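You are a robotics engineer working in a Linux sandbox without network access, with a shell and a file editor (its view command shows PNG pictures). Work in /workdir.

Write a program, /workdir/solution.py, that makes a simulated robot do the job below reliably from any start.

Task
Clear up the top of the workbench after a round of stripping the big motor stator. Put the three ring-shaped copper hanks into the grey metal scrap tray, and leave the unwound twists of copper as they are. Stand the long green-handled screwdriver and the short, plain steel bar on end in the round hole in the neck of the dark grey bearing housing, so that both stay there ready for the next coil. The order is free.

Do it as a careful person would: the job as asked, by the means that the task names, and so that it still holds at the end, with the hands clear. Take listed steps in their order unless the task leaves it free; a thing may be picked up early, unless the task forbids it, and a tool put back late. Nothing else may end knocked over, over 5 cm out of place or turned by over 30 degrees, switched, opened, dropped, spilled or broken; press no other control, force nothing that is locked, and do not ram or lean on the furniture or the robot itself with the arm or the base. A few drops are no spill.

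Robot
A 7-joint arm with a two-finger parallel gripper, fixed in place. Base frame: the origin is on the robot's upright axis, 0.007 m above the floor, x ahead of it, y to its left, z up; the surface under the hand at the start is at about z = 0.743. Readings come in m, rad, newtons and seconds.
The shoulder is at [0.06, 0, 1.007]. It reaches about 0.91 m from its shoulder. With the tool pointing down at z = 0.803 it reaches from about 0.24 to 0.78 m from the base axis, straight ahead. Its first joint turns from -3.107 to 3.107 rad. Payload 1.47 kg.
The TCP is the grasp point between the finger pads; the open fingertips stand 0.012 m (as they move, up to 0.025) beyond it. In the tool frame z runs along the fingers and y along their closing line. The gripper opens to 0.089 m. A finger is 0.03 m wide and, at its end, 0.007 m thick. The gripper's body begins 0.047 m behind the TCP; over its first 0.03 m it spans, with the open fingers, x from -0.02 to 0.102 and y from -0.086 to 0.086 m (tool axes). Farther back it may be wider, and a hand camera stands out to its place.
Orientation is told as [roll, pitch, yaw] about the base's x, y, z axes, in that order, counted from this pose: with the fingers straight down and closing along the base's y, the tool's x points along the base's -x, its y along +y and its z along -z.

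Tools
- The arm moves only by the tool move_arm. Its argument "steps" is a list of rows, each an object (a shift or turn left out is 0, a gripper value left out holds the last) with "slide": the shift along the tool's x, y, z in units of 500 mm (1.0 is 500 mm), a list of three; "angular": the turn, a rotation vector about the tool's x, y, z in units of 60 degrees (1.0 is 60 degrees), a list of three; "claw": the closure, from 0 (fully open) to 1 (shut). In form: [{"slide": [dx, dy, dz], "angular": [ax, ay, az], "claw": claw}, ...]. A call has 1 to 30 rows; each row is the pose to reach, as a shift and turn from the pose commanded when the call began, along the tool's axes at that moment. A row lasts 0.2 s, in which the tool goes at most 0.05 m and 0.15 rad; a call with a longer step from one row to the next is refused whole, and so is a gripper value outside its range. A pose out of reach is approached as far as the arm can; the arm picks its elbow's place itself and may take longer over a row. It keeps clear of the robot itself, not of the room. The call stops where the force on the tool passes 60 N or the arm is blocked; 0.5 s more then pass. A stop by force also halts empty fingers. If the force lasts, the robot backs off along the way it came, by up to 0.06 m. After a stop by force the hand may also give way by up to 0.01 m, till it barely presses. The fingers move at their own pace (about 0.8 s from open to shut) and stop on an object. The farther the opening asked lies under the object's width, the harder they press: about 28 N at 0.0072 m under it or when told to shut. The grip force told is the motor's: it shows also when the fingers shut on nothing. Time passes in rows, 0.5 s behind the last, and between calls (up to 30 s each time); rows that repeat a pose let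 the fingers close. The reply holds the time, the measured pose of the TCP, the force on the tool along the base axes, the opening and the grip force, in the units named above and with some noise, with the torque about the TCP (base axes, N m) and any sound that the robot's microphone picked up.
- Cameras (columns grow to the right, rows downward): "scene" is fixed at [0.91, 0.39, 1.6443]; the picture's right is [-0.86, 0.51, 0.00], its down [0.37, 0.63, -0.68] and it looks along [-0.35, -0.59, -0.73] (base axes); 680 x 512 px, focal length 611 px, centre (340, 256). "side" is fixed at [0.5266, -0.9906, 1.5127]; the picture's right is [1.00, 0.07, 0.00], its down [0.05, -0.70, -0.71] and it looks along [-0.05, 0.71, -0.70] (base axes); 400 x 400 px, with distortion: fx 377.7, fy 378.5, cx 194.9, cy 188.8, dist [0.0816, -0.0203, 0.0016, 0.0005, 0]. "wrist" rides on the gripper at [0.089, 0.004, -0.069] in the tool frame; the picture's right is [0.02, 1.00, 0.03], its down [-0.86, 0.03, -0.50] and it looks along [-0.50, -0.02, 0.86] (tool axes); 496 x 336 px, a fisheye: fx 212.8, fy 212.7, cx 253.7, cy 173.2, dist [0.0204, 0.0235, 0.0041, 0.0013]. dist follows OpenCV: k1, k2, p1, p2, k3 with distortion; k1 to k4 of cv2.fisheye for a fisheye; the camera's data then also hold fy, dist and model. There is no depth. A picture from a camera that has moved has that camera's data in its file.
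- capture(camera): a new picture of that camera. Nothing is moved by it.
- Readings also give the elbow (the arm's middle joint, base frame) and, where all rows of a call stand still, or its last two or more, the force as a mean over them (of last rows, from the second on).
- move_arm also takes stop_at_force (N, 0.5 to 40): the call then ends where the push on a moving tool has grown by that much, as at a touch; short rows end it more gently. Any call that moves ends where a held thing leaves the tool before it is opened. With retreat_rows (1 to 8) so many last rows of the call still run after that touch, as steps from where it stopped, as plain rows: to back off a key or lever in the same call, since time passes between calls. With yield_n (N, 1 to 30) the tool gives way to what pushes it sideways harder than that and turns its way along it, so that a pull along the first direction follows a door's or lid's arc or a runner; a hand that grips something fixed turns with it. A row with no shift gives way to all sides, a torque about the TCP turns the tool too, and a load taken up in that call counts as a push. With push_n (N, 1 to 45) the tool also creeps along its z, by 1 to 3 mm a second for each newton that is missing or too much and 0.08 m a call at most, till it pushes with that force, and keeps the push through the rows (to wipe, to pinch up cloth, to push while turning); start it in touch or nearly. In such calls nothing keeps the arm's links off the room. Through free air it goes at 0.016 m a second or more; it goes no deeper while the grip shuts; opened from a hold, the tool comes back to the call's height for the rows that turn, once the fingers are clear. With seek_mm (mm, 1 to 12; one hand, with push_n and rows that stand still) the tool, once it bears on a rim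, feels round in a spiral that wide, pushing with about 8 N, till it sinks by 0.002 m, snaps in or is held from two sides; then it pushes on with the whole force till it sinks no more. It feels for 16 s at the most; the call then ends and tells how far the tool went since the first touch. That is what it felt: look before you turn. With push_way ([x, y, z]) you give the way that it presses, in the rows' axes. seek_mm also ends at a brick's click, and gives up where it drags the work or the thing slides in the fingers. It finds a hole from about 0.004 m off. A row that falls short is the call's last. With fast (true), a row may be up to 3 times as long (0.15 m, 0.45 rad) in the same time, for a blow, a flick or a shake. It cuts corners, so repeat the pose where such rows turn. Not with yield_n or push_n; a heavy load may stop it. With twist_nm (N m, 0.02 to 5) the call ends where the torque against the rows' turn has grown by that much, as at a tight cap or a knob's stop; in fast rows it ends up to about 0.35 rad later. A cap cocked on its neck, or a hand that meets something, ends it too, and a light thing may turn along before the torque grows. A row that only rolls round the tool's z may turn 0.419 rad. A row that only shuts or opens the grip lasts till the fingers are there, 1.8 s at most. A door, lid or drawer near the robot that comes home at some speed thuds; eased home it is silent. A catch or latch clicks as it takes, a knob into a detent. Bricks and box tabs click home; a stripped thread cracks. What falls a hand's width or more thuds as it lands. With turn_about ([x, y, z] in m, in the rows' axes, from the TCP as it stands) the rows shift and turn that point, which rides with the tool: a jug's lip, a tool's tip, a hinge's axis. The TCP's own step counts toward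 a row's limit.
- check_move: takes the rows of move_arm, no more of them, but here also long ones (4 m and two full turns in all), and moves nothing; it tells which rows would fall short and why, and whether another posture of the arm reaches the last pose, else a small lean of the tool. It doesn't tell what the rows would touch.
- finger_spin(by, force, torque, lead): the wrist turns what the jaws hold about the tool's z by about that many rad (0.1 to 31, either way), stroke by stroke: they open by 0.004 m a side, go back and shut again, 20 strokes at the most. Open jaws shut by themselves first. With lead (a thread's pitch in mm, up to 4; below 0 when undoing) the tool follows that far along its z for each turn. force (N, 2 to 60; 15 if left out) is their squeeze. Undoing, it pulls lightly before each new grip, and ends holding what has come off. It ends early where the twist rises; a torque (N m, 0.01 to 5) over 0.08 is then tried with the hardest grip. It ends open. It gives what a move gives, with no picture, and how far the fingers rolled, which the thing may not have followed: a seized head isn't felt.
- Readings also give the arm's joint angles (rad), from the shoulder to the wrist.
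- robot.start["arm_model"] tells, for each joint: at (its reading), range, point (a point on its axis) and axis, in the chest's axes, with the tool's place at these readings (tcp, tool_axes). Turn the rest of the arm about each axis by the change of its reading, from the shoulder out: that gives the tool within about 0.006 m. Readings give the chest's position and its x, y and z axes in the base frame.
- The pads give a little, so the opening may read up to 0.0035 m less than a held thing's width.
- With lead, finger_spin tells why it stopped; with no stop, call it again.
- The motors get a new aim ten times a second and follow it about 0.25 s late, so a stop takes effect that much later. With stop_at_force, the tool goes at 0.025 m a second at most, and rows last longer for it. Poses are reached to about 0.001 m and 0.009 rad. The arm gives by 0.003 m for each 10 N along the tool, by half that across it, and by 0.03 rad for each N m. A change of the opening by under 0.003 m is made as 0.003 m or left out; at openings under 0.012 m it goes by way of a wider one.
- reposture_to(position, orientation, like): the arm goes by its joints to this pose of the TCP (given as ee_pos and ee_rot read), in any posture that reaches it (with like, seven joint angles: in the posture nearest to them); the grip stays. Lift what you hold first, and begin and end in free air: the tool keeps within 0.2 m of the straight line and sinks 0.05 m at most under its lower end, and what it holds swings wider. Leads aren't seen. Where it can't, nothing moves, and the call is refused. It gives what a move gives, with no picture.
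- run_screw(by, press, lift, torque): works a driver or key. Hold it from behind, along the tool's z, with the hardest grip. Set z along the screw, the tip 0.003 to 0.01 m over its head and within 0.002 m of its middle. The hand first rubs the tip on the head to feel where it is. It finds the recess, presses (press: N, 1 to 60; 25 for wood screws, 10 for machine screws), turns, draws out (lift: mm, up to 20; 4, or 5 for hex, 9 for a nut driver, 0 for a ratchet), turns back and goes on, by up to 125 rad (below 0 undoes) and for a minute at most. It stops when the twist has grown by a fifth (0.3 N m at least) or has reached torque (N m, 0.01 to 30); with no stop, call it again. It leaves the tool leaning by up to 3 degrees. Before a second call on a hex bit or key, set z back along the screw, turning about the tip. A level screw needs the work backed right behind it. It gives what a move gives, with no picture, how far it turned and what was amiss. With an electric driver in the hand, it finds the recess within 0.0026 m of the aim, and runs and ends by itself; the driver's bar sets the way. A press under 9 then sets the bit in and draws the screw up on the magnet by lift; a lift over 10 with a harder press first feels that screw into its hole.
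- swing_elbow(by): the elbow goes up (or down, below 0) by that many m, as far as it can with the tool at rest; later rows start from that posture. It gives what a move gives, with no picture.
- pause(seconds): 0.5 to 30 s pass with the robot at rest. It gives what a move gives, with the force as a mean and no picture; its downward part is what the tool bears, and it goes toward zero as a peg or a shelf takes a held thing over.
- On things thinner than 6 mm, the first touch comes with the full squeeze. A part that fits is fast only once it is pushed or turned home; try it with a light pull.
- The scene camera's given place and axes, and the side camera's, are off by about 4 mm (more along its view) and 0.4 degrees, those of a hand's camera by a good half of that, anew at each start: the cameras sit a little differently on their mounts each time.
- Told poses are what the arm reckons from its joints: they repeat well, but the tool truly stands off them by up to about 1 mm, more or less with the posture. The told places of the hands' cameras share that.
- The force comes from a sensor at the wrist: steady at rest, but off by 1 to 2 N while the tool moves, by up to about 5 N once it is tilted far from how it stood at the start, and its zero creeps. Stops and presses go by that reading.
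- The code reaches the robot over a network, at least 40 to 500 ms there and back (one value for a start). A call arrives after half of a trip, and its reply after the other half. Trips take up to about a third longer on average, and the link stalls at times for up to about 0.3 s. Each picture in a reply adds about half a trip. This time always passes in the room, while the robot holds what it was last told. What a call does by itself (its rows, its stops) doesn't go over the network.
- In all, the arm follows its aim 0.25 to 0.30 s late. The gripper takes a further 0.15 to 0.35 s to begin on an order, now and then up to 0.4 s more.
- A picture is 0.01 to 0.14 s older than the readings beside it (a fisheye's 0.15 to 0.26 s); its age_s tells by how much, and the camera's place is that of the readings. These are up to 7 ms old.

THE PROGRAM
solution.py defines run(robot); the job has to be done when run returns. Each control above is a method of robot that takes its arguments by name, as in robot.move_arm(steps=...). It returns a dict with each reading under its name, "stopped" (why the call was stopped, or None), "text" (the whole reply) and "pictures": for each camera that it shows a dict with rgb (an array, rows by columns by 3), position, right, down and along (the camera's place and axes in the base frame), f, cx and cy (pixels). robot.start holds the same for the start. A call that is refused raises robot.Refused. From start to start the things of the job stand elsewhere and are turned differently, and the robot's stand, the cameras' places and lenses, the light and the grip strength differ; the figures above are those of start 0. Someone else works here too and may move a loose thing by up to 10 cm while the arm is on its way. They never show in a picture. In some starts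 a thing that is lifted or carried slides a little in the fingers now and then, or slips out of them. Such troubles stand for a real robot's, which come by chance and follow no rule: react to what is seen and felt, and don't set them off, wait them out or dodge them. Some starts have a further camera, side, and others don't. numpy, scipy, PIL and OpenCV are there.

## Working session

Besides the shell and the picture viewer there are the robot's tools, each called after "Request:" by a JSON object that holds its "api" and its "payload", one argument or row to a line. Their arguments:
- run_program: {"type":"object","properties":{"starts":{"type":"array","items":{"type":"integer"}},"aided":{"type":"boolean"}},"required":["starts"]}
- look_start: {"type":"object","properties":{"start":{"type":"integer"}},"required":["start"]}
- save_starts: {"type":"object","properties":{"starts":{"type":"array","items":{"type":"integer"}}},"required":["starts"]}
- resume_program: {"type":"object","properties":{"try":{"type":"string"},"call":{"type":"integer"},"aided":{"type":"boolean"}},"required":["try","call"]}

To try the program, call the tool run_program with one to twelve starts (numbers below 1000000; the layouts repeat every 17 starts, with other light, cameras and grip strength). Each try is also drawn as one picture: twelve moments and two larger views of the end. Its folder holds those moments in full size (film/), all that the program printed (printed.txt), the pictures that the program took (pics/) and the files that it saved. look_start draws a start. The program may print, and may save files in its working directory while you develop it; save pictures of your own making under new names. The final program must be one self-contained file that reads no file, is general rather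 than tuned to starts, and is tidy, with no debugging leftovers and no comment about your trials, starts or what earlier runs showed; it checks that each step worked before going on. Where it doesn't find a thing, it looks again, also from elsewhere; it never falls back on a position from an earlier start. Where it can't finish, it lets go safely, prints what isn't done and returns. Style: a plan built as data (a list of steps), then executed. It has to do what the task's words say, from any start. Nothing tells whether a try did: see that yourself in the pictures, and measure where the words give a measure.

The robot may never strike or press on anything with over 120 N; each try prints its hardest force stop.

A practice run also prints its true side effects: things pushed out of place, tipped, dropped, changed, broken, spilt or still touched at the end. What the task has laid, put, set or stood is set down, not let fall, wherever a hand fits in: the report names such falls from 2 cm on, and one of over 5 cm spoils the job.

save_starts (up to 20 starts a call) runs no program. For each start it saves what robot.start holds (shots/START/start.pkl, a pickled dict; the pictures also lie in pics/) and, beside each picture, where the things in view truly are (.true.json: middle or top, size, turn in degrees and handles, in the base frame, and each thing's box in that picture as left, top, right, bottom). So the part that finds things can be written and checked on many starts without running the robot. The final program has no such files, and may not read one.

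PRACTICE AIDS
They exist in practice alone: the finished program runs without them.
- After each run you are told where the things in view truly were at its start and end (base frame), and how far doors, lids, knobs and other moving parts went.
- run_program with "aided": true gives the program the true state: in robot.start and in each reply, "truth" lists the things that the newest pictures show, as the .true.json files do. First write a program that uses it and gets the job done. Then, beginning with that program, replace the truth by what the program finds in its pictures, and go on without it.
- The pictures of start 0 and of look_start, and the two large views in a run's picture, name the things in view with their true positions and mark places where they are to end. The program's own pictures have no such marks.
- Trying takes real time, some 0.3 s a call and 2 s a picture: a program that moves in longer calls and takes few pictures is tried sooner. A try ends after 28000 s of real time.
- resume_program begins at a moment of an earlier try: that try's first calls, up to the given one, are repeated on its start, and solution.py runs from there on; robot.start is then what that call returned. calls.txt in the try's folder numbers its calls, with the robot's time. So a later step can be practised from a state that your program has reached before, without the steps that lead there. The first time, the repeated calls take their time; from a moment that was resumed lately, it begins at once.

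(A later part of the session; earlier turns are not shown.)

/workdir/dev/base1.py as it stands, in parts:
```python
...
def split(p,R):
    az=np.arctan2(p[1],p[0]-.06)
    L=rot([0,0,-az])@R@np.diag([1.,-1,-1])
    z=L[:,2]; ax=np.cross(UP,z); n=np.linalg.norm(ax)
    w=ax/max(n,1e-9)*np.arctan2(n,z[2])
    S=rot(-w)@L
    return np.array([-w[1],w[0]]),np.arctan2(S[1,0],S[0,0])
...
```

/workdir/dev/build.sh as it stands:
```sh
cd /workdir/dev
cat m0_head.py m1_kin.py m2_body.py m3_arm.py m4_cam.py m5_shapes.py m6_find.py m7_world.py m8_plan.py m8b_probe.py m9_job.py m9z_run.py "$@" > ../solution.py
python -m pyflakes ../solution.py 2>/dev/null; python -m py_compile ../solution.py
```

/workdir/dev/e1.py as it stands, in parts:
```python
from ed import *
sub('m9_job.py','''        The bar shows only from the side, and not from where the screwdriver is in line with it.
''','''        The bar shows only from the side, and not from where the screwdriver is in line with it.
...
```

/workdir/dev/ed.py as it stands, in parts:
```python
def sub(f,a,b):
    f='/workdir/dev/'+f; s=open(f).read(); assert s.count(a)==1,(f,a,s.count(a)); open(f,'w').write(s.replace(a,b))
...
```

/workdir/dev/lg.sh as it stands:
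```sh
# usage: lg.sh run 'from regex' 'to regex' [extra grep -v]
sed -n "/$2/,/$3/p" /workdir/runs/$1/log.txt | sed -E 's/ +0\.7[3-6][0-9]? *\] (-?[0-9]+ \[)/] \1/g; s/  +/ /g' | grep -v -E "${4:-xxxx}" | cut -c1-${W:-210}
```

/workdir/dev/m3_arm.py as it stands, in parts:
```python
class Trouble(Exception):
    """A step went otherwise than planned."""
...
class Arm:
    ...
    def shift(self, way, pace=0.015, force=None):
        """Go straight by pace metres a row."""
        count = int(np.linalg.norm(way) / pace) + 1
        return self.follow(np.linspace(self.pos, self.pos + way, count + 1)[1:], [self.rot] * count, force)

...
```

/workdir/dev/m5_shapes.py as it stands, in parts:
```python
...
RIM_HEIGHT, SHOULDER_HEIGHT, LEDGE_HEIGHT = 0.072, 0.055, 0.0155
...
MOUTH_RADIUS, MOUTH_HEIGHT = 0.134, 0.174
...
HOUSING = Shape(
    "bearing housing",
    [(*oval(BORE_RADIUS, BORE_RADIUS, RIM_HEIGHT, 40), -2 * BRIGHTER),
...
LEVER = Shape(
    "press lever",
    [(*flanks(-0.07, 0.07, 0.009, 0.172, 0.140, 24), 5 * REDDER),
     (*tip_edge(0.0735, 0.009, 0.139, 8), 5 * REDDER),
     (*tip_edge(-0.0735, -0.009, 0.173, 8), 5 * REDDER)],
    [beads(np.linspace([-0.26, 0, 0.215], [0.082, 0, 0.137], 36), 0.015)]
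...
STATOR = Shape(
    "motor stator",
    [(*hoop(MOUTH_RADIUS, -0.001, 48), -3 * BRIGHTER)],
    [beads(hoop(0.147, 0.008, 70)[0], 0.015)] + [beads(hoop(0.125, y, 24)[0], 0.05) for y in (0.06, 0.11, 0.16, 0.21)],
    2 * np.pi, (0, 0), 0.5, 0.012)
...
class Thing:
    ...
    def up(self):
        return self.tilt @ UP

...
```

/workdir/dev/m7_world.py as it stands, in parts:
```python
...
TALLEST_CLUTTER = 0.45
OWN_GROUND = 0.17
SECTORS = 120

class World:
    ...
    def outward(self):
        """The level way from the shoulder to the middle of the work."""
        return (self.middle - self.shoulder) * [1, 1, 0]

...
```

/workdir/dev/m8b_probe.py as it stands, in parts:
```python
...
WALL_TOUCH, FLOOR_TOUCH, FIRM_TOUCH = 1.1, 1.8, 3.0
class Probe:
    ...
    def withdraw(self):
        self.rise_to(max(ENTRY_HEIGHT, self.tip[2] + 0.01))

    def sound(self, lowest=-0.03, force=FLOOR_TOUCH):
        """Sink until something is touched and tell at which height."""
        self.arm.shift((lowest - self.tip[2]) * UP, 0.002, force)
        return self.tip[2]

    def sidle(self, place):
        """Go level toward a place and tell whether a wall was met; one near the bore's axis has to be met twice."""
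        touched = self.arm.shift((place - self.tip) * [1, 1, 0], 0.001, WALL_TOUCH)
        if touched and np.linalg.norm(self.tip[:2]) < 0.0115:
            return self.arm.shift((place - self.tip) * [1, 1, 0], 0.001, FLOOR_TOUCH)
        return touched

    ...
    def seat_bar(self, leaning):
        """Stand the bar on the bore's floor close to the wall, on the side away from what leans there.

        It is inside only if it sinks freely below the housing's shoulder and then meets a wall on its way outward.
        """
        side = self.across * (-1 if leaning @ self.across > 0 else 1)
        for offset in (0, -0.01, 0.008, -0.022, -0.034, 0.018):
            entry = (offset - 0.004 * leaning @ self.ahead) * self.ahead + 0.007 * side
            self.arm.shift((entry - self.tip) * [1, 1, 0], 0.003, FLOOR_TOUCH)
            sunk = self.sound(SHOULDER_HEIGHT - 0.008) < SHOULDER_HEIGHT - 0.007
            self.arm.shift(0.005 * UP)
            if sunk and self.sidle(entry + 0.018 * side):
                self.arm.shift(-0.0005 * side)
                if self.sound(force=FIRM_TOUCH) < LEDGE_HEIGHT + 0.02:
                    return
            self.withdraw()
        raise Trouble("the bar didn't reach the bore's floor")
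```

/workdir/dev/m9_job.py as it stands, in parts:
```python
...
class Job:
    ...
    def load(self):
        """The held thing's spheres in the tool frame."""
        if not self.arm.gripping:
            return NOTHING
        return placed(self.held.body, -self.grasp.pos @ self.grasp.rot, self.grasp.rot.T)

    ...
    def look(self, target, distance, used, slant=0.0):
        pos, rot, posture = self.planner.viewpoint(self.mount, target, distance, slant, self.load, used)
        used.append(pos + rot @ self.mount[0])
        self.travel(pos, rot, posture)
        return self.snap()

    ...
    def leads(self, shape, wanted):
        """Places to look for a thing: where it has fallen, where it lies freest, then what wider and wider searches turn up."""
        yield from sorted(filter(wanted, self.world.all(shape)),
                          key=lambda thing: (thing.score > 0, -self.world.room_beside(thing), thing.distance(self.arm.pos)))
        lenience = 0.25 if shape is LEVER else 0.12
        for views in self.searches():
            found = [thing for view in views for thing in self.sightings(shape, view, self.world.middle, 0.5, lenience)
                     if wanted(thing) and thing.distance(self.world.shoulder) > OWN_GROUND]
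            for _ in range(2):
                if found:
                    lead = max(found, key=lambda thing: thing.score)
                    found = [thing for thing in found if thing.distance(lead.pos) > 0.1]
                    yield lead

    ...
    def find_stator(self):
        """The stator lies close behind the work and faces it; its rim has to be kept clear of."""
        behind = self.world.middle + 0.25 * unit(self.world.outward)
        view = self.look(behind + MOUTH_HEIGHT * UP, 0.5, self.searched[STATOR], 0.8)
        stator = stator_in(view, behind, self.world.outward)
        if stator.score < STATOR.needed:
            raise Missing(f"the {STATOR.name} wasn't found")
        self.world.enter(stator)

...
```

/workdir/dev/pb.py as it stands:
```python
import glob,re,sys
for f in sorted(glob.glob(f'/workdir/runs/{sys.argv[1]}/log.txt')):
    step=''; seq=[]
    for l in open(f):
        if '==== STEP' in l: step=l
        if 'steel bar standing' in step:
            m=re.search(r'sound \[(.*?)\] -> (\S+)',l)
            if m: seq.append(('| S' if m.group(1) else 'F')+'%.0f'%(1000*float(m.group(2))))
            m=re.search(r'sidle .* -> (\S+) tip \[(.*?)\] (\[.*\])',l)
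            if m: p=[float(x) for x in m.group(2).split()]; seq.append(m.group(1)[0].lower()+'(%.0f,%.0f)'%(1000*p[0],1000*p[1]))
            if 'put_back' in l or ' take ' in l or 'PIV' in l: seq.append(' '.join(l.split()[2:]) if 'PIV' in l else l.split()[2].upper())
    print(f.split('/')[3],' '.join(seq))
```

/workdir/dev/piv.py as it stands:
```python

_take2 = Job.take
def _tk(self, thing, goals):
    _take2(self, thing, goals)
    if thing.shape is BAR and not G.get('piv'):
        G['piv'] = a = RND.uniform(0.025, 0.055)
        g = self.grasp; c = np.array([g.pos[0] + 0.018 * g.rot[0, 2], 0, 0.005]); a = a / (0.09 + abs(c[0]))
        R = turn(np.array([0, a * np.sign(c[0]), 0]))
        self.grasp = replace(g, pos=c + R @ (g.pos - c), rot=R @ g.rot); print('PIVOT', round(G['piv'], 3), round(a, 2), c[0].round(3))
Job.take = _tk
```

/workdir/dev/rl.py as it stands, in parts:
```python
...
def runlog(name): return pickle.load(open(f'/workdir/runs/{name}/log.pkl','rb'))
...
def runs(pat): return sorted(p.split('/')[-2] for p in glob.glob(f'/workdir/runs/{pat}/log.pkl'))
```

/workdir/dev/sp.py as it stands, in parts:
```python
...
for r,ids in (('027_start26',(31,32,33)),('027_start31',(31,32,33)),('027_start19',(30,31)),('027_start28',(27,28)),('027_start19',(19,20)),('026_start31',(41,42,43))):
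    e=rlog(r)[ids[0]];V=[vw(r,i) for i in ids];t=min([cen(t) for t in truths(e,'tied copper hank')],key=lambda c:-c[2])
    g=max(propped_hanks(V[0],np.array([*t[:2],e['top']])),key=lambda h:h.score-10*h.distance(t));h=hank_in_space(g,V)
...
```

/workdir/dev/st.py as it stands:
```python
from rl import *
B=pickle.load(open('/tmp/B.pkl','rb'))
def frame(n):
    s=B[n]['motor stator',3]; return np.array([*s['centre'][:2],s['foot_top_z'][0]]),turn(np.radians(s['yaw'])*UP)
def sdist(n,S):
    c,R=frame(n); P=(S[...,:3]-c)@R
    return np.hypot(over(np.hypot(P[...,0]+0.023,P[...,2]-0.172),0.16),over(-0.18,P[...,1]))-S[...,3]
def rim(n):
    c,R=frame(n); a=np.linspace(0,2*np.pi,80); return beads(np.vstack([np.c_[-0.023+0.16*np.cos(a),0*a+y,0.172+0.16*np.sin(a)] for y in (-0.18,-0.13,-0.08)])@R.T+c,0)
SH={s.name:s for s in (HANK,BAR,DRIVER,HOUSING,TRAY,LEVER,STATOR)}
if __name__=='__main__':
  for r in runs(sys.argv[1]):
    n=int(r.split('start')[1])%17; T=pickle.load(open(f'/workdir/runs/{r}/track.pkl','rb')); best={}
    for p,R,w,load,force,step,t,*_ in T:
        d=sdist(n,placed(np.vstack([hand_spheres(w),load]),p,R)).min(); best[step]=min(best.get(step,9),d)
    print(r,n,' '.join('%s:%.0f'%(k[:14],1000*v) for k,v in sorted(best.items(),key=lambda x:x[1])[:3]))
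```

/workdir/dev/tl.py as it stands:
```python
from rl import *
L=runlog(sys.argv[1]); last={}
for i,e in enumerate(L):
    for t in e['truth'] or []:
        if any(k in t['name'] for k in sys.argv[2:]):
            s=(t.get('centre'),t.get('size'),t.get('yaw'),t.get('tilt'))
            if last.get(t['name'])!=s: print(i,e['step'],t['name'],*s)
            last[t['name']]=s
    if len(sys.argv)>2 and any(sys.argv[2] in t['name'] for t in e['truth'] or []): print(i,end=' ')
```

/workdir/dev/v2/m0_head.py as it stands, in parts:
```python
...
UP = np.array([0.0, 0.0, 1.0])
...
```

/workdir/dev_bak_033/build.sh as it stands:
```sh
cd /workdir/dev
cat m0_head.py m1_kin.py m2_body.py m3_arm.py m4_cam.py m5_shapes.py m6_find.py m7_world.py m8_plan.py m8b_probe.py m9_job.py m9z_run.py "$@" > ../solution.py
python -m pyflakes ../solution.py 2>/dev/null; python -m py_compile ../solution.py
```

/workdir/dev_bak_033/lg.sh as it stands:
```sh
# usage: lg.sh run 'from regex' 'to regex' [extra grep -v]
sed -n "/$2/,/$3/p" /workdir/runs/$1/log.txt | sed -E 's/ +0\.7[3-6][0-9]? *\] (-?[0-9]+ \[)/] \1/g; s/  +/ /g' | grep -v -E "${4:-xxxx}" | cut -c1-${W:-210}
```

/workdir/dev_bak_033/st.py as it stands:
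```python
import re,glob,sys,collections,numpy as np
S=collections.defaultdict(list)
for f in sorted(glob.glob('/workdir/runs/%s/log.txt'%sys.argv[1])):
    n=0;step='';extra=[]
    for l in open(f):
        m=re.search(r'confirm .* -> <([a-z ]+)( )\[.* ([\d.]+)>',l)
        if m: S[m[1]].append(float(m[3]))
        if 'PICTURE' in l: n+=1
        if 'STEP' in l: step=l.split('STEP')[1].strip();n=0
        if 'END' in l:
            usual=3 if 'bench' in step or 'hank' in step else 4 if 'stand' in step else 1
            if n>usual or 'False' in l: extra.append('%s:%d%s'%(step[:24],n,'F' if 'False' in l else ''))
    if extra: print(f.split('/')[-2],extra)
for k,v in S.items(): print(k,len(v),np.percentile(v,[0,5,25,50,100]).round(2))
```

```bash
cd /workdir/dev; grep -A2 "!! LEANT" ../runs/073_start1044/log.txt | tr -s ' ' | cut -c1-260; grep -E "confirm \[<steel bar| take " ../runs/073_start1044/log.txt | tr -s ' ' | sed -E 's/ \. \[\[.*\]\]\]//; s/\[[01]\.[0-9]* 1\. ?\]//g; s/ 0\.75[0-9]? ?\]/]/g' | cut -c1-140 | awk 'NR>2 && NR<40'; python - <<'E'
from rl import *
T=pickle.load(open('/workdir/runs/073_start1044/track.pkl','rb'))
for i,x in enumerate(T):
    if abs(x[6]-857.1)<0.2 or 1038<x[6]<1048: print(x[6],x[0][0],x[0][min(7,len(x[0])-1)],x[0][-1],len(x[0]),x[7],'next',T[i+1][7],T[i+1][0][0])
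E
```

```text
 857.1 33.3 !! LEANT ['the forearm leant on something, up to 57 N']
 860.0 33.3 confirm [<steel bar [0.015 0.546 0.753] 96 [1.03 1. ] 0.81> . [[0.328 0.056 1.052] [0.098 0.502 0.979]]] RAISED Trouble('stopped in row 8: the arm was blocked (forearm on something outside); the commanded pose is now the measured one')
 869.1 33.3 travel [0.316 0.148 0.964] z [-0.181 -0.231 -0.956] q [ 0.595 -0.35 -0. 2.371 -0.092 1.405 2.73 ] dq 0.36
--
1042.5 41.3 !! LEANT ['the forearm leant on something, up to 65 N']
1055.2 41.4 travel [0.312 0.15 0.964] z [-0.178 -0.234 -0.956] q [ 0.611 -0.359 -0. 2.379 -0.091 1.407 2.732] dq 0.40
1056.3 41.4 PICTURE 126 wrist
 165.0 12.3 take [<hank [0.242 0.41] 176 [0.94 0.988] 0.91> .] -> None
 216.8 14.0 take [<hank [0.392 0.227] 83 [0.948 0.968] 0.90> .] -> None
 279.0 15.5 take [<screwdriver [0.421 0.089] 70  0.98> .] -> None
 357.3 16.1 confirm [<steel bar [0.402 0.317] 174  0.98> -> <steel bar [0.405 0.314] 174  0.98>
 379.6 16.8 take [<steel bar [0.405 0.314] 174  0.98> .] -> None
 501.9 18.4 confirm [<steel bar [0.015 0.549] 95  0.81> -> None
 515.3 18.9 confirm [<steel bar [ 0.304 -0.078] 97  0.68> -> None
 549.0 20.0 confirm [<steel bar [ 0.369 -0.06] 119  0.65> -> None
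 568.4 20.6 confirm [<steel bar [0.346 0.027] 69  0.77> -> None
 573.6 21.4 confirm [<steel bar [0.346 0.028] 69  0.77> -> <steel bar [0.388 0.01] 74  0.80>
 586.1 22.1 take [<steel bar [0.388 0.01] 74  0.80> .] RAISED Trouble("the steel bar isn't where it was")
 598.3 22.5 confirm [<steel bar [0.388 0.01] 74  0.80> -> None
 602.4 23.2 confirm [<steel bar [0.388 0.01] 74  0.80> -> None
 616.5 23.7 confirm [<steel bar [0.015 0.548] 95  0.82> -> None
 638.4 24.3 confirm [<steel bar [ 0.374 -0.065] 119  0.66> -> None
 653.0 24.9 confirm [<steel bar [ 0.325 -0.001] 68  0.74> -> None
 662.1 25.2 confirm [<steel bar [-0.003 0.263] 10  0.70> RAISED NoWay('the arm fell short of its pose')
 667.4 25.4 confirm [<steel bar [0.526 0.572] 72  0.65> -> None
 698.2 26.6 confirm [<steel bar [0.348 0.011] 69  0.80> -> None
 713.2 27.6 confirm [<steel bar [0.015 0.547] 96  0.80> -> None
 726.6 28.2 confirm [<steel bar [ 0.304 -0.08] 98  0.69> -> None
 746.5 29.1 confirm [<steel bar [ 0.37 -0.059] 119  0.65> -> None
 794.1 30.5 confirm [<steel bar [ 0.367 -0.013] 73  0.75> -> <steel bar [0.362 0.007] 72  0.77>
 806.0 31.0 take [<steel bar [0.362 0.007] 72  0.77> .] RAISED Trouble("the steel bar isn't where it was")
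 846.4 32.3 confirm [<steel bar [0.362 0.007] 72  0.77> -> None
 860.0 33.3 confirm [<steel bar [0.015 0.546] 96  0.81> RAISED Trouble('stopped in row 8: the arm was blocked (forearm on something outside)
 873.7 33.6 confirm [<steel bar [0.362 0.007] 72  0.77> -> None
 885.6 34.4 confirm [<steel bar [0.015 0.546] 96  0.81> -> None
 890.3 34.6 confirm [<steel bar [0.033 0.375] 96  0.77> -> None
 897.2 35.1 confirm [<steel bar [0.015 0.55] 96  0.81> -> None
 909.0 35.5 confirm [<steel bar [ 0.368 -0.059] 119  0.68> -> None
 931.7 36.4 confirm [<steel bar [-0.007 0.265] 10  0.71> -> None
 943.1 36.7 confirm [<steel bar [0.525 0.576] 73  0.64> -> None
 982.5 37.8 confirm [<steel bar [-0.156 0.23] 9  0.85> RAISED NoWay('the arm fell short of its pose')
 988.4 39.0 confirm [<steel bar [0.015 0.55] 95  0.82> RAISED NoWay('the arm fell short of its pose')
1007.1 39.7 confirm [<steel bar [ 0.306 -0.077] 98  0.68> -> None
1037.4 41.0 confirm [<steel bar [ 0.379 -0.068] 119  0.66> -> None
1042.5 [0.034 0.247 1.002] [0.171 0.23  0.951] [ 0.272 -0.066  1.026] 37 [ 2.159 -0.581 -0.141  2.429 -0.353  1.637  2.67 ] next [ 1.869 -1.494 -0.798  2.262 -0.227  2.185  0.454] [0.199 0.048 1.073]
```

View /workdir/runs/073_start1044/film.png

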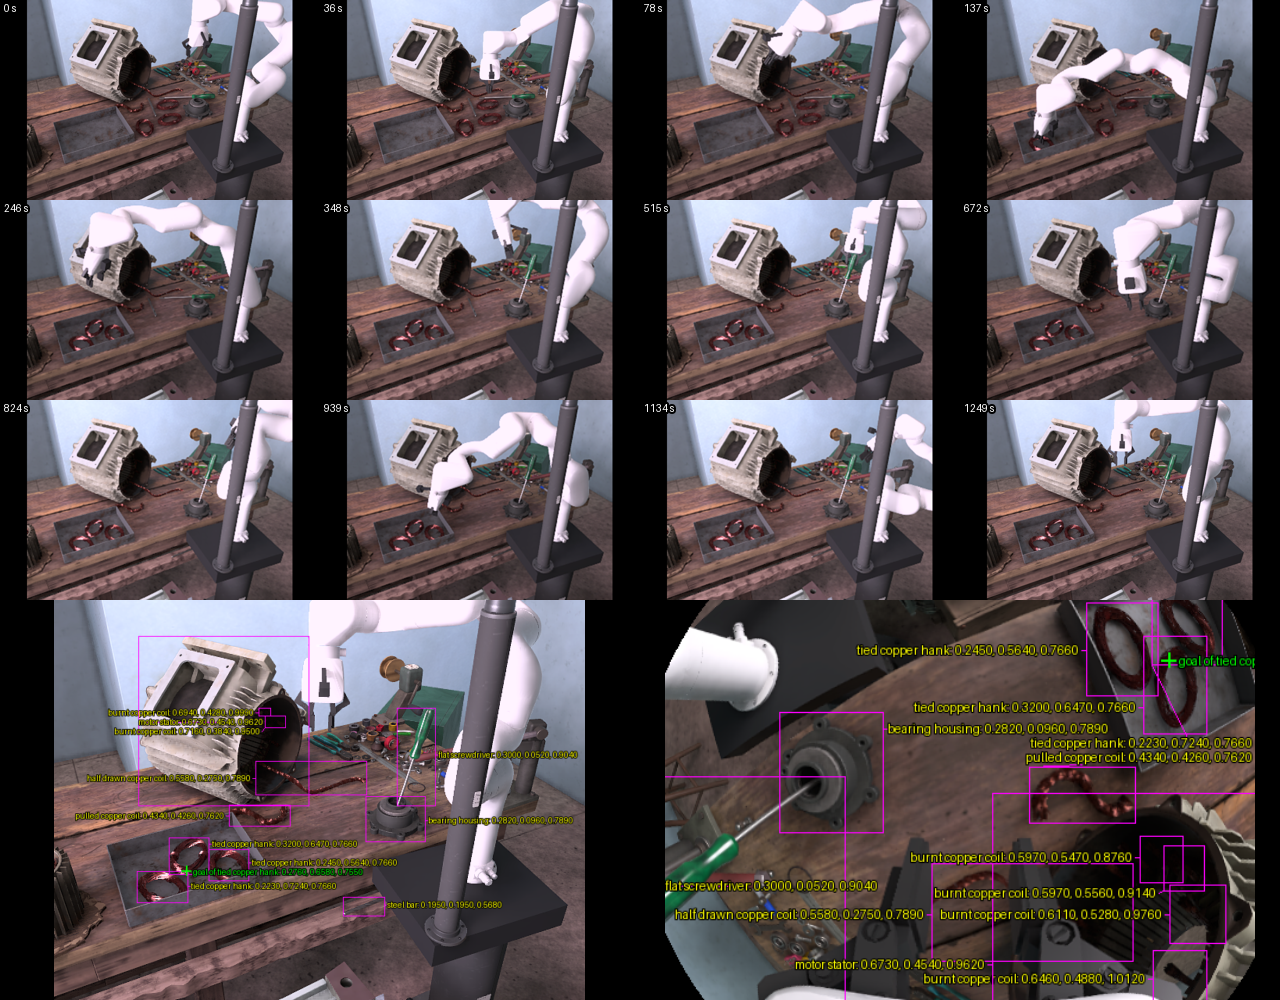

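```bash
cd /workdir/dev; python - <<'E'
from ed import *
s=open('m8b_probe.py').read()
i=s.index('        for offset in (0, -0.01, 0.008')
s=s[:i]+'''        for offset in (0, -0.012, 0.012):
            entry = (offset - 0.004 * leaning @ self.ahead) * self.ahead + 0.007 * side
            self.arm.shift((entry - self.tip) * [1, 1, 0], 0.003, FLOOR_TOUCH)
            height = self.sound(SHOULDER_HEIGHT - 0.008)
            if height < SHOULDER_HEIGHT + 0.007:
                break
            self.withdraw()
        self.arm.shift(0.005 * UP)
        for back_off in (0.003, 0.0005):
            if height > SHOULDER_HEIGHT - 0.007 or not self.sidle(entry + 0.018 * side):
                raise Trouble("the bore's wall wasn't felt")
            self.arm.shift(-back_off * side)
        if not -0.012 < self.sound(force=FIRM_TOUCH) - LEDGE_HEIGHT < 0.02:
            raise Trouble("the bore's floor wasn't felt")
'''
s=s.replace("then meets a wall on its way outward.","then twice meets a wall on its way out.")
open('m8b_probe.py','w').write(s)
sub('m7_world.py','OWN_GROUND = 0.17\n','')
sub('m9_job.py','''        lenience = 0.25 if shape is LEVER else 0.12
''','''        lenience, nearest = 0.25 if shape is LEVER else 0.12, 0.5 * np.linalg.norm(self.world.outward)
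''')
sub('m9_job.py','> OWN_GROUND]','> nearest]')
sub('m9_job.py','''        view = self.look(behind + MOUTH_HEIGHT * UP, 0.5, self.searched[STATOR], 0.8)
''','''        distance = min(0.5, 0.9 * np.linalg.norm(self.world.outward))
        view = self.look(behind + MOUTH_HEIGHT * UP, distance, self.searched[STATOR], 0.8)
''')
sub('m9_job.py','"""Places to look for a thing: where it has fallen, where it lies freest, then what wider and wider searches turn up."""','"""Places to look for a thing: where it has fallen, where it lies freest, then what wider searches turn up."""')
import pickle,numpy as np
B=pickle.load(open('/tmp/B.pkl','rb'))
for n in range(17):
    b=B[n]; H=[t['centre'] for k,t in b.items() if k[0]=='tied copper hank' and 'centre' in t]
    r=lambda c:round(float(np.hypot(c[0]-0.06,c[1])),2)
    print(n,len(H),'hank',[r(h) for h in H],{k[0][:9]:r(t['centre']) for k,t in b.items() if 'centre' in t and k[0] in('bearing housing','press lever')})
E
```

```text
0 1 hank [0.59] {'bearing h': 0.56, 'press lev': 0.63}
1 1 hank [0.61] {'bearing h': 0.54, 'press lev': 0.59}
2 1 hank [0.68] {'bearing h': 0.62, 'press lev': 0.7}
3 1 hank [0.67] {'bearing h': 0.56, 'press lev': 0.6}
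4 1 hank [0.66] {'bearing h': 0.53, 'press lev': 0.57}
5 1 hank [0.61] {'bearing h': 0.49, 'press lev': 0.52}
6 1 hank [0.65] {'bearing h': 0.55, 'press lev': 0.59}
7 1 hank [0.45] {'bearing h': 0.24, 'press lev': 0.29}
8 1 hank [0.59] {'bearing h': 0.51, 'press lev': 0.59}
9 1 hank [0.55] {'bearing h': 0.47, 'press lev': 0.55}
10 1 hank [0.72] {'bearing h': 0.62, 'press lev': 0.67}
11 1 hank [0.7] {'bearing h': 0.63, 'press lev': 0.68}
12 1 hank [0.64] {'bearing h': 0.58, 'press lev': 0.65}
13 1 hank [0.59] {'bearing h': 0.54, 'press lev': 0.62}
14 1 hank [0.6] {'bearing h': 0.49, 'press lev': 0.54}
15 1 hank [0.67] {'bearing h': 0.6, 'press lev': 0.64}
16 1 hank [0.55] {'bearing h': 0.5, 'press lev': 0.58}
```

```bash
cd /workdir/dev; python - <<'E'
from rl import *
import re
D={}
for r in runs('0[3-7]*'):
    n=int(r.split('start')[1])%17
    if n in D: continue
    L=runlog(r); e=[e for e in L if e['step'].startswith('1 of')]
    if not e: continue
    T=e[0]['things']; H=[p for nme,p,*_ in T if nme=='hank']
    if len(H)!=3: continue
    rr=lambda p:np.hypot(p[0]-0.06,p[1]); m=rr(np.mean(H,0))
    D[n]='%d: %.2f min ratio %.2f'%(n,m,min(rr(p) for nme,p,*_ in T)/m)
print('; '.join(D[n] for n in sorted(D)))
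E
```

```text
0: 0.58 min ratio 0.92; 1: 0.58 min ratio 0.90; 2: 0.67 min ratio 0.93; 3: 0.64 min ratio 0.88; 4: 0.61 min ratio 0.87; 5: 0.58 min ratio 0.85; 6: 0.61 min ratio 0.89; 7: 0.38 min ratio 0.64; 8: 0.56 min ratio 0.89; 9: 0.52 min ratio 0.89; 10: 0.69 min ratio 0.90; 11: 0.67 min ratio 0.92; 12: 0.61 min ratio 0.88; 13: 0.58 min ratio 0.92; 14: 0.56 min ratio 0.87; 15: 0.65 min ratio 0.90; 16: 0.53 min ratio 0.90
```

```bash
cd /workdir/dev; sed -i 's/a = RND.uniform(0.025, 0.055)/a = RND.uniform(0.01, 0.06) * RND.choice([-1, -1, 1])/' piv.py; sh build.sh dbg.py piv.py
```

```text
(no output)
```

Request:
{"api": "run_program", "payload": {
  "starts": [1044,1047,1027,1051],
  "aided": true
}}

```text
start 1044: the program ran to its end; ended at 540 s after 232 calls; force stops 0; side effects: none; picture: runs/074_start1044/film.png
truly, at the start (base frame, m): tied copper hank middle [0.24, 0.411, 0.763], turned 174.0 degrees; copper scrap tray top [0.276, 0.658, 0.755], turned -84.0 degrees; tied copper hank middle [0.259, 0.269, 0.763], turned -82.0 degrees; tied copper hank middle [0.391, 0.228, 0.763], turned -93.0 degrees; flat screwdriver middle [0.421, 0.093, 0.765], turned 70.0 degrees; bearing housing bore top [0.285, 0.094, 0.768], turned -103.0 degrees; steel bar middle [0.404, 0.315, 0.758], turned -6.0 degrees; press lever middle [0.305, -0.163, 0.932], turned to -0.0 degrees (shut 0.0, open 100.0); bearing housing middle [0.285, 0.094, 0.789], turned -103.0 degrees; rubber sealing ring middle [0.423, -0.051, 0.756], turned -114.0 degrees; 21 mm shim ring middle [0.506, -0.002, 0.754], turned -123.0 degrees; bolt and nut middle [0.427, -0.128, 0.779], turned 99.0 degrees; bolt and nut middle [0.293, -0.105, 0.772], turned 71.0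 degrees; bolt and nut middle [0.391, -0.12, 0.761], turned -106.0 degrees; hex bolt middle [0.523, -0.08, 0.758], turned 61.0 degrees; hex nut middle [0.502, -0.104, 0.757], turned -80.0 degrees
truly, at the end (base frame, m): tied copper hank middle [0.322, 0.648, 0.766], turned 155.0 degrees; copper scrap tray top [0.276, 0.658, 0.755], turned -84.0 degrees; tied copper hank middle [0.223, 0.724, 0.766], turned 36.0 degrees; tied copper hank middle [0.24, 0.567, 0.766], turned -143.0 degrees; flat screwdriver middle [0.304, 0.05, 0.904], turned 114.0 degrees; steel bar middle [0.269, 0.093, 0.859], turned -108.0 degrees; half drawn copper coil middle [0.558, 0.275, 0.789]; pulled copper coil middle [0.434, 0.426, 0.762]; bearing housing middle [0.285, 0.094, 0.789], turned -103.0 degrees; burnt copper coil middle [0.646, 0.488, 1.012]; burnt copper coil middle [0.611, 0.528, 0.976]; burnt copper coil middle [0.694, 0.428, 0.999]; motor stator middle [0.673, 0.454, 0.962], turned -55.0 degrees; burnt copper coil middle [0.716, 0.384, 0.95]; burnt copper coil middle [0.597, 0.556, 0.914]; burnt copper coil middle [0.597, 0.547, 0.876]
truly, parts that move: press lever turns from 0 (shut) to 100 (open) degrees: -0 at the start, -0 to -0 on the way, -0 at the end; press ram slides from 0 (shut) to 38 (open) mm: -0 at the start, -0 to -0 on the way, -0 at the end
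the motor stator found: the motor stator wasn't found
PIVOT 0.033 0.25 0.045
the steel bar standing in the housing: the bore's wall wasn't felt
the steel bar standing in the housing: the bore's wall wasn't felt
All done.
t=540 pics=41 cpu=22 top=0.7533

start 1047: the program ran to its end; ended at 1095 s after 601 calls; force stops 0; side effects: winding bar on the floor; winding bar was dropped, not set down; picture: runs/074_start1047/film.png
truly, at the start (base frame, m): tied copper hank middle [0.712, 0.296, 0.756], turned 14.0 degrees; copper scrap tray top [0.689, 0.541, 0.748], turned -91.0 degrees; tied copper hank middle [0.68, 0.159, 0.756], turned -78.0 degrees; tied copper hank middle [0.783, 0.083, 0.756], turned -77.0 degrees; flat screwdriver middle [0.813, -0.048, 0.757], turned 67.0 degrees; bearing housing bore top [0.674, -0.04, 0.761], turned -92.0 degrees; steel bar middle [0.824, 0.184, 0.751], turned -13.0 degrees
truly, at the end (base frame, m): tied copper hank middle [0.726, 0.455, 0.759], turned 54.0 degrees; copper scrap tray top [0.689, 0.541, 0.748], turned -91.0 degrees; tied copper hank middle [0.626, 0.459, 0.759], turned 56.0 degrees; tied copper hank middle [0.626, 0.565, 0.759], turned 51.0 degrees; flat screwdriver middle [0.676, -0.088, 0.896], turned 93.0 degrees; bearing housing bore top [0.675, -0.04, 0.761], turned -92.0 degrees; pulled copper coil middle [0.868, 0.29, 0.754]; bearing housing middle [0.675, -0.04, 0.781], turned -92.0 degrees; half drawn copper coil middle [0.972, 0.125, 0.781]; burnt copper coil middle [1.056, 0.37, 0.968]; copper scrap tray middle [0.689, 0.541, 0.774], turned -91.0 degrees; burnt copper coil middle [1.085, 0.326, 1.005]; burnt copper coil middle [1.046, 0.4, 0.906]; burnt copper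 coil middle [1.045, 0.391, 0.868]
truly, parts that move: press lever turns from 0 (shut) to 100 (open) degrees: -0 at the start, -0 to -0 on the way, -0 at the end; press ram slides from 0 (shut) to 38 (open) mm: -0 at the start, -0 to -0 on the way, -0 at the end
the steel bar standing in the housing: it has left the fingers
PIVOT -0.038 -0.28 0.045
the steel bar standing in the housing: the bore's wall wasn't felt
the steel bar standing in the housing: not seen
the steel bar standing in the housing: not seen
the steel bar standing in the housing: not seen
the steel bar standing in the housing: not seen
the steel bar standing in the housing: not seen
the steel bar standing in the housing: not seen
the steel bar standing in the housing: not seen
the steel bar standing in the housing: not seen
the steel bar standing in the housing: not seen
the steel bar standing in the housing: not seen
Not done: the steel bar standing in the housing
t=1095 pics=174 cpu=50 top=0.7458

start 1027: the program ran to its end; ended at 857 s after 371 calls; force stops 0; side effects: winding bar is still touched; picture: runs/074_start1027/film.png
truly, at the start (base frame, m): tied copper hank middle [0.24, 0.411, 0.763], turned 174.0 degrees; copper scrap tray top [0.276, 0.658, 0.755], turned -84.0 degrees; tied copper hank middle [0.259, 0.269, 0.763], turned -82.0 degrees; tied copper hank middle [0.391, 0.228, 0.763], turned -93.0 degrees; flat screwdriver middle [0.421, 0.093, 0.765], turned 70.0 degrees; bearing housing bore top [0.285, 0.094, 0.768], turned -103.0 degrees; steel bar middle [0.404, 0.315, 0.758], turned -6.0 degrees; half drawn copper coil middle [0.558, 0.275, 0.789]; bearing housing middle [0.285, 0.094, 0.789], turned -103.0 degrees; pulled copper coil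 middle [0.434, 0.426, 0.762]; burnt copper coil middle [0.694, 0.428, 0.999]; burnt copper coil middle [0.716, 0.384, 0.95]; burnt copper coil middle [0.646, 0.488, 1.012]; 21 mm shim ring middle [0.506, -0.002, 0.754], turned -123.0 degrees; motor stator middle [0.673, 0.454, 0.962], turned -55.0 degrees; burnt copper coil middle [0.611, 0.528, 0.976]
truly, at the end (base frame, m): tied copper hank middle [0.332, 0.63, 0.766], turned 126.0 degrees; copper scrap tray top [0.276, 0.658, 0.755], turned -84.0 degrees; tied copper hank middle [0.248, 0.725, 0.766], turned 35.0 degrees; tied copper hank middle [0.241, 0.561, 0.766], turned -173.0 degrees; flat screwdriver middle [0.306, 0.05, 0.904], turned 117.0 degrees; bearing housing bore top [0.285, 0.094, 0.768], turned -103.0 degrees; steel bar middle [0.321, 0.287, 1.037], turned -19.0 degrees; half drawn copper coil middle [0.558, 0.275, 0.789]; pulled copper coil middle [0.434, 0.426, 0.762]; bearing housing middle [0.285, 0.094, 0.789], turned -103.0 degrees; burnt copper coil middle [0.646, 0.488, 1.012]; burnt copper coil middle [0.611, 0.528, 0.976]; burnt copper coil middle [0.694, 0.428, 0.999]; motor stator middle [0.673, 0.454, 0.962], turned -55.0 degrees; burnt copper coil middle [0.716, 0.384, 0.95]; burnt copper coil middle [0.597, 0.556, 0.914]
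truly, parts that move: press lever turns from 0 (shut) to 100 (open) degrees: -0 at the start, -0 to -0 on the way, -0 at the end; press ram slides from 0 (shut) to 38 (open) mm: -0 at the start, -0 to -0 on the way, -0 at the end
the motor stator found: the motor stator wasn't found
the motor stator found: the motor stator wasn't found
PIVOT 0.05 0.42 -0.03
the steel bar standing in the housing: the bore's wall wasn't felt
the steel bar standing in the housing: the bore's wall wasn't felt
LEANT 428.7
the steel bar standing in the housing: stopped in row 20: the arm was blocked (hand on something outside); the commanded pose is now the measured one
the steel bar standing in the housing: the bore's wall wasn't felt
LEANT 538.0
the steel bar standing in the housing: stopped in row 22: the arm was blocked (hand on something outside); the commanded pose is now the measured one
LEANT 541.1
the steel bar standing in the housing: the bore's wall wasn't felt
LEANT 641.9
the steel bar standing in the housing: not seen
the steel bar standing in the housing: the bore's wall wasn't felt
LEANT 731.6
the steel bar standing in the housing: stopped in row 22: the arm was blocked (hand on something outside); the commanded pose is now the measured one
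the steel bar standing in the housing: the bore's wall wasn't felt
LEANT 763.6
the steel bar standing in the housing: stopped in row 23: the arm was blocked (hand on something outside); the commanded pose is now the measured one
the steel bar standing in the housing: the bore's wall wasn't felt
LEANT 854.2
Not done: the steel bar standing in the housing
t=857 pics=81 cpu=27 top=0.7531

start 1051: the program ran to its end; ended at 568 s after 261 calls; force stops 0; side effects: none; picture: runs/074_start1051/film.png
truly, at the start (base frame, m): tied copper hank middle [0.152, 0.596, 0.768], turned 43.0 degrees; copper scrap tray top [-0.02, 0.776, 0.76], turned -41.0 degrees; tied copper hank middle [0.226, 0.482, 0.768], turned -28.0 degrees; tied copper hank middle [0.356, 0.522, 0.768], turned -47.0 degrees; flat screwdriver middle [0.477, 0.468, 0.769], turned 114.0 degrees; steel bar middle [0.309, 0.614, 0.762], turned 37.0 degrees; bearing housing middle [0.379, 0.372, 0.793], turned -32.0 degrees; pulled copper coil middle [0.255, 0.716, 0.766]; half drawn copper coil middle [0.448, 0.692, 0.793]
truly, at the end (base frame, m): tied copper hank middle [-0.083, 0.784, 0.771], turned 82.0 degrees; copper scrap tray top [-0.02, 0.776, 0.76], turned -41.0 degrees; tied copper hank middle [0.007, 0.685, 0.771], turned -40.0 degrees; tied copper hank middle [0.049, 0.776, 0.771], turned -41.0 degrees; flat screwdriver middle [0.43, 0.362, 0.908], turned 165.0 degrees; steel bar middle [0.385, 0.389, 0.863], turned -87.0 degrees; bearing housing middle [0.385, 0.374, 0.793], turned -35.0 degrees; pulled copper coil middle [0.255, 0.716, 0.766]; half drawn copper coil middle [0.448, 0.692, 0.793]; press lever middle [0.565, 0.199, 0.936], turned to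 -0.0 degrees (shut 0.0, open 100.0); 21 mm shim ring middle [0.564, 0.414, 0.759], turned -35.0 degrees; rubber sealing ring middle [0.58, 0.346, 0.759], turned -41.0 degrees
truly, parts that move: press lever turns from 0 (shut) to 100 (open) degrees: -0 at the start, -0 to -0 on the way, -0 at the end; press ram slides from 0 (shut) to 38 (open) mm: -0 at the start, -0 to -0 on the way, -0 at the end
PIVOT -0.05 -0.42 -0.03
the steel bar standing in the housing: no free pose is in reach
the steel bar standing in the housing: not seen
All done.
t=568 pics=56 cpu=23 top=0.7584
```

```bash
cd /workdir/dev; python pb.py '074*'; grep STATOR ../runs/074*/log.txt | tr -s ' ' | cut -c9-; python st.py '074*'
```

```text
074_start1027 TAKE | S47 f(-25,-3) | S47 f(-25,-3) PUT_BACK | S47 f(-25,-3) PUT_BACK | S47 f(-25,-3) PUT_BACK | S47 f(-25,-3) PUT_BACK | S47 f(-25,-3) PUT_BACK | S47 f(-25,-3) PUT_BACK
074_start1044 TAKE | S55 | S56 PUT_BACK TAKE | S47 t(-16,-1) t(-16,-1) F14
074_start1047 TAKE TAKE | S57 PUT_BACK
074_start1051 TAKE PUT_BACK TAKE | S47 t(3,11) t(3,11) F18
074_start1027/log.txt: 45.2 5.9 STATOR <motor stator [0.499 0.379 0.753] -69 [1. 1.] 0.37> cam [ 0.001 -0.213 0.415] 0.83
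074_start1027/log.txt: 49.5 6.2 STATOR <motor stator [0.504 0.372 0.753] -56 [1. 1.] 0.43> cam [-0.329 -0.211 0.475] 0.67
074_start1044/log.txt: 47.5 5.5 STATOR <motor stator [0.5 0.38 0.753] -67 [1. 1.] 0.36> cam [-0.012 -0.217 0.415] 0.81
074_start1044/log.txt: 52.0 5.7 STATOR <motor stator [0.502 0.373 0.753] -56 [1. 1.] 0.66> cam [-0.331 -0.213 0.476] 1.00
074_start1047/log.txt: 50.4 6.1 STATOR <motor stator [0.94 0.229 0.746] -64 [1. 1.] 0.65> cam [-0.066 -0.321 0.523] 1.00
074_start1051/log.txt: 46.4 5.7 STATOR <motor stator [0.345 0.75 0.758] -4 [1. 1.] 0.62> cam [-0.114 -0.331 0.523] 1.00
074_start1027 7 the steel bar :-47 the hand clear:0 3 of 3 hanks i:1
074_start1044 7 2 of 3 hanks i:43 3 of 3 hanks i:48 the steel bar :48
074_start1047 10 the steel bar :23 3 of 3 hanks i:57 the scrap tray:79
074_start1051 14 the steel bar :23 3 of 3 hanks i:28 the scrap tray:70
```

```bash
cd /workdir/dev; for r in 074_start1047 074_start1051 074_start1044 073_start1046 073_start1050; do echo $r; W=150 sh lg.sh $r 'STEP the steel bar st' 'put_back' 'sightings|confirm|PICTURE|standing|sound|sidle' | sed '/put_back/q' | tail -4;  python tl.py $r 'steel bar' | tail -4 | cut -c1-250; done
```

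```text
074_start1047
 509.5 20.8 travel [ 0.526 -0.141 1.218] z [ 0.401 0.238 -0.885] q [-0.489 -0.136 0.001 1.6 0.414 1.423 0.876] dq 0.48
 541.5 20.9 lower [0.4428 0.0300 4] -> -0.0300
 543.0 20.9 open_to 0.034 0.0338 [0.8, -0.7, 1.2] 
 545.1 20.9 put_back [] -> None
48 49 the steel bar standing in the housing steel bar [0.617, -0.1, 1.052] [0.18, 0.011, 0.01] -110.0 30
49 50 the steel bar standing in the housing steel bar [0.549, -0.175, 1.181] [0.18, 0.011, 0.01] -71.0 22
50 51 the steel bar standing in the housing steel bar [0.536, -0.041, 0.001] [0.18, 0.011, 0.01] 109.0 108
51 57 58 60 61 62 63 77 78 80 87 88 90 91 92 93 94 98 99 111 112 113 121 123 125 126 127 129 141 142 143 144 151 152 154 155 157 170 171 172 173 
074_start1051
 471.5 20.6 travel [0.286 0.6 0.844] z [-0.235 -0.178 -0.955] q [1.155 1.046 0.001 0.772 0.143 1.588 0.489] dq 0.11
 473.0 20.6 lower [0.0581 0.0300 4] -> 0.0513
 474.6 20.6 open_to 0.034 0.034 [0.3, 0.2, -0.1] 
 476.8 20.6 put_back [] -> None
46 47 the steel bar standing in the housing steel bar [0.419, 0.179, 1.053] [0.18, 0.011, 0.01] 72.0 47
47 48 the steel bar standing in the housing steel bar [0.303, 0.611, 0.762] [0.18, 0.011, 0.01] 38.0 0
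48 49 50 51 the steel bar standing in the housing steel bar [0.385, 0.389, 0.863] [0.18, 0.011, 0.01] -87.0 90
51 52 53 54 55 
074_start1044
 427.5 18.5 travel [0.356 0.32 0.838] z [ 0.243 -0.026 -0.97 ] q [ 0.884 0.028 -0.002 2.463 -0.401 0.55 1.322] dq 0.55
 432.1 18.5 lower [0.0573 0.0300 4] -> 0.0075
 433.8 18.5 open_to 0.034 0.0341 [0.2, 0.1, 0.2] 
 435.9 18.5 put_back [] -> None
0 1 2 3 4 5 6 7 8 9 10 11 12 13 14 15 16 17 18 19 20 21 22 23 24 25 26 27 28 29 30 31 32 the steel bar standing in the housing steel bar [0.291, 0.107, 0.957] [0.18, 0.011, 0.01] -120.0 17
32 33 the steel bar standing in the housing steel bar [0.405, 0.314, 0.758] [0.18, 0.011, 0.01] -6.0 0
33 34 35 36 the steel bar standing in the housing steel bar [0.269, 0.093, 0.859] [0.18, 0.011, 0.01] -108.0 90
36 37 38 39 40 
073_start1046
 539.2 20.3 travel [0.635 0.14 0.843] z [ 0.33 -0.086 -0.94 ] q [ 0.271 0.391 -0.003 2.009 -0.386 0.467 0.846] dq 0.17
 542.9 20.3 lower [0.0572 0.0300 4] -> 0.0092
 544.6 20.3 open_to 0.034 0.0343 [0.0, -0.7, 0.3] 
 546.8 20.3 put_back [] -> None
0 1 2 3 4 5 6 7 8 10 11 12 13 14 15 16 17 18 19 20 21 22 23 24 25 26 27 28 29 the steel bar standing in the housing steel bar [0.499, -0.073, 0.945] [0.18, 0.011, 0.01] -13.0 13
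29 30 the steel bar standing in the housing steel bar [0.672, 0.133, 0.762] [0.18, 0.011, 0.01] -15.0 36
30 31 32 33 the steel bar standing in the housing steel bar [0.541, -0.079, 0.863] [0.18, 0.011, 0.01] 83.0 90
33 34 35 36 
073_start1050
 626.3 21.6 travel [ 0.571 -0.396 0.827] z [ 0.176 -0.332 -0.927] q [-0.634 0.559 -0.004 1.812 -0.38 0.447 0.764] dq 0.02
 629.9 21.6 lower [0.0583 0.0300 4] -> 0.0144
 631.6 21.6 open_to 0.034 0.0341 [0.1, -1.4, -0.6] 
 633.9 21.6 put_back [] -> None
0 1 2 3 4 5 6 7 8 9 10 11 12 13 14 15 16 17 18 19 20 21 22 23 24 25 26 27 28 29 30 31 32 33 34 the steel bar standing in the housing steel bar [0.338, -0.428, 0.928] [0.18, 0.011, 0.01] -92.0 15
34 35 the steel bar standing in the housing steel bar [0.591, -0.43, 0.747] [0.18, 0.011, 0.01] -63.0 36
35 36 37 38 the steel bar standing in the housing steel bar [0.355, -0.467, 0.847] [0.18, 0.011, 0.01] -13.0 90
38 39 40 41 
```

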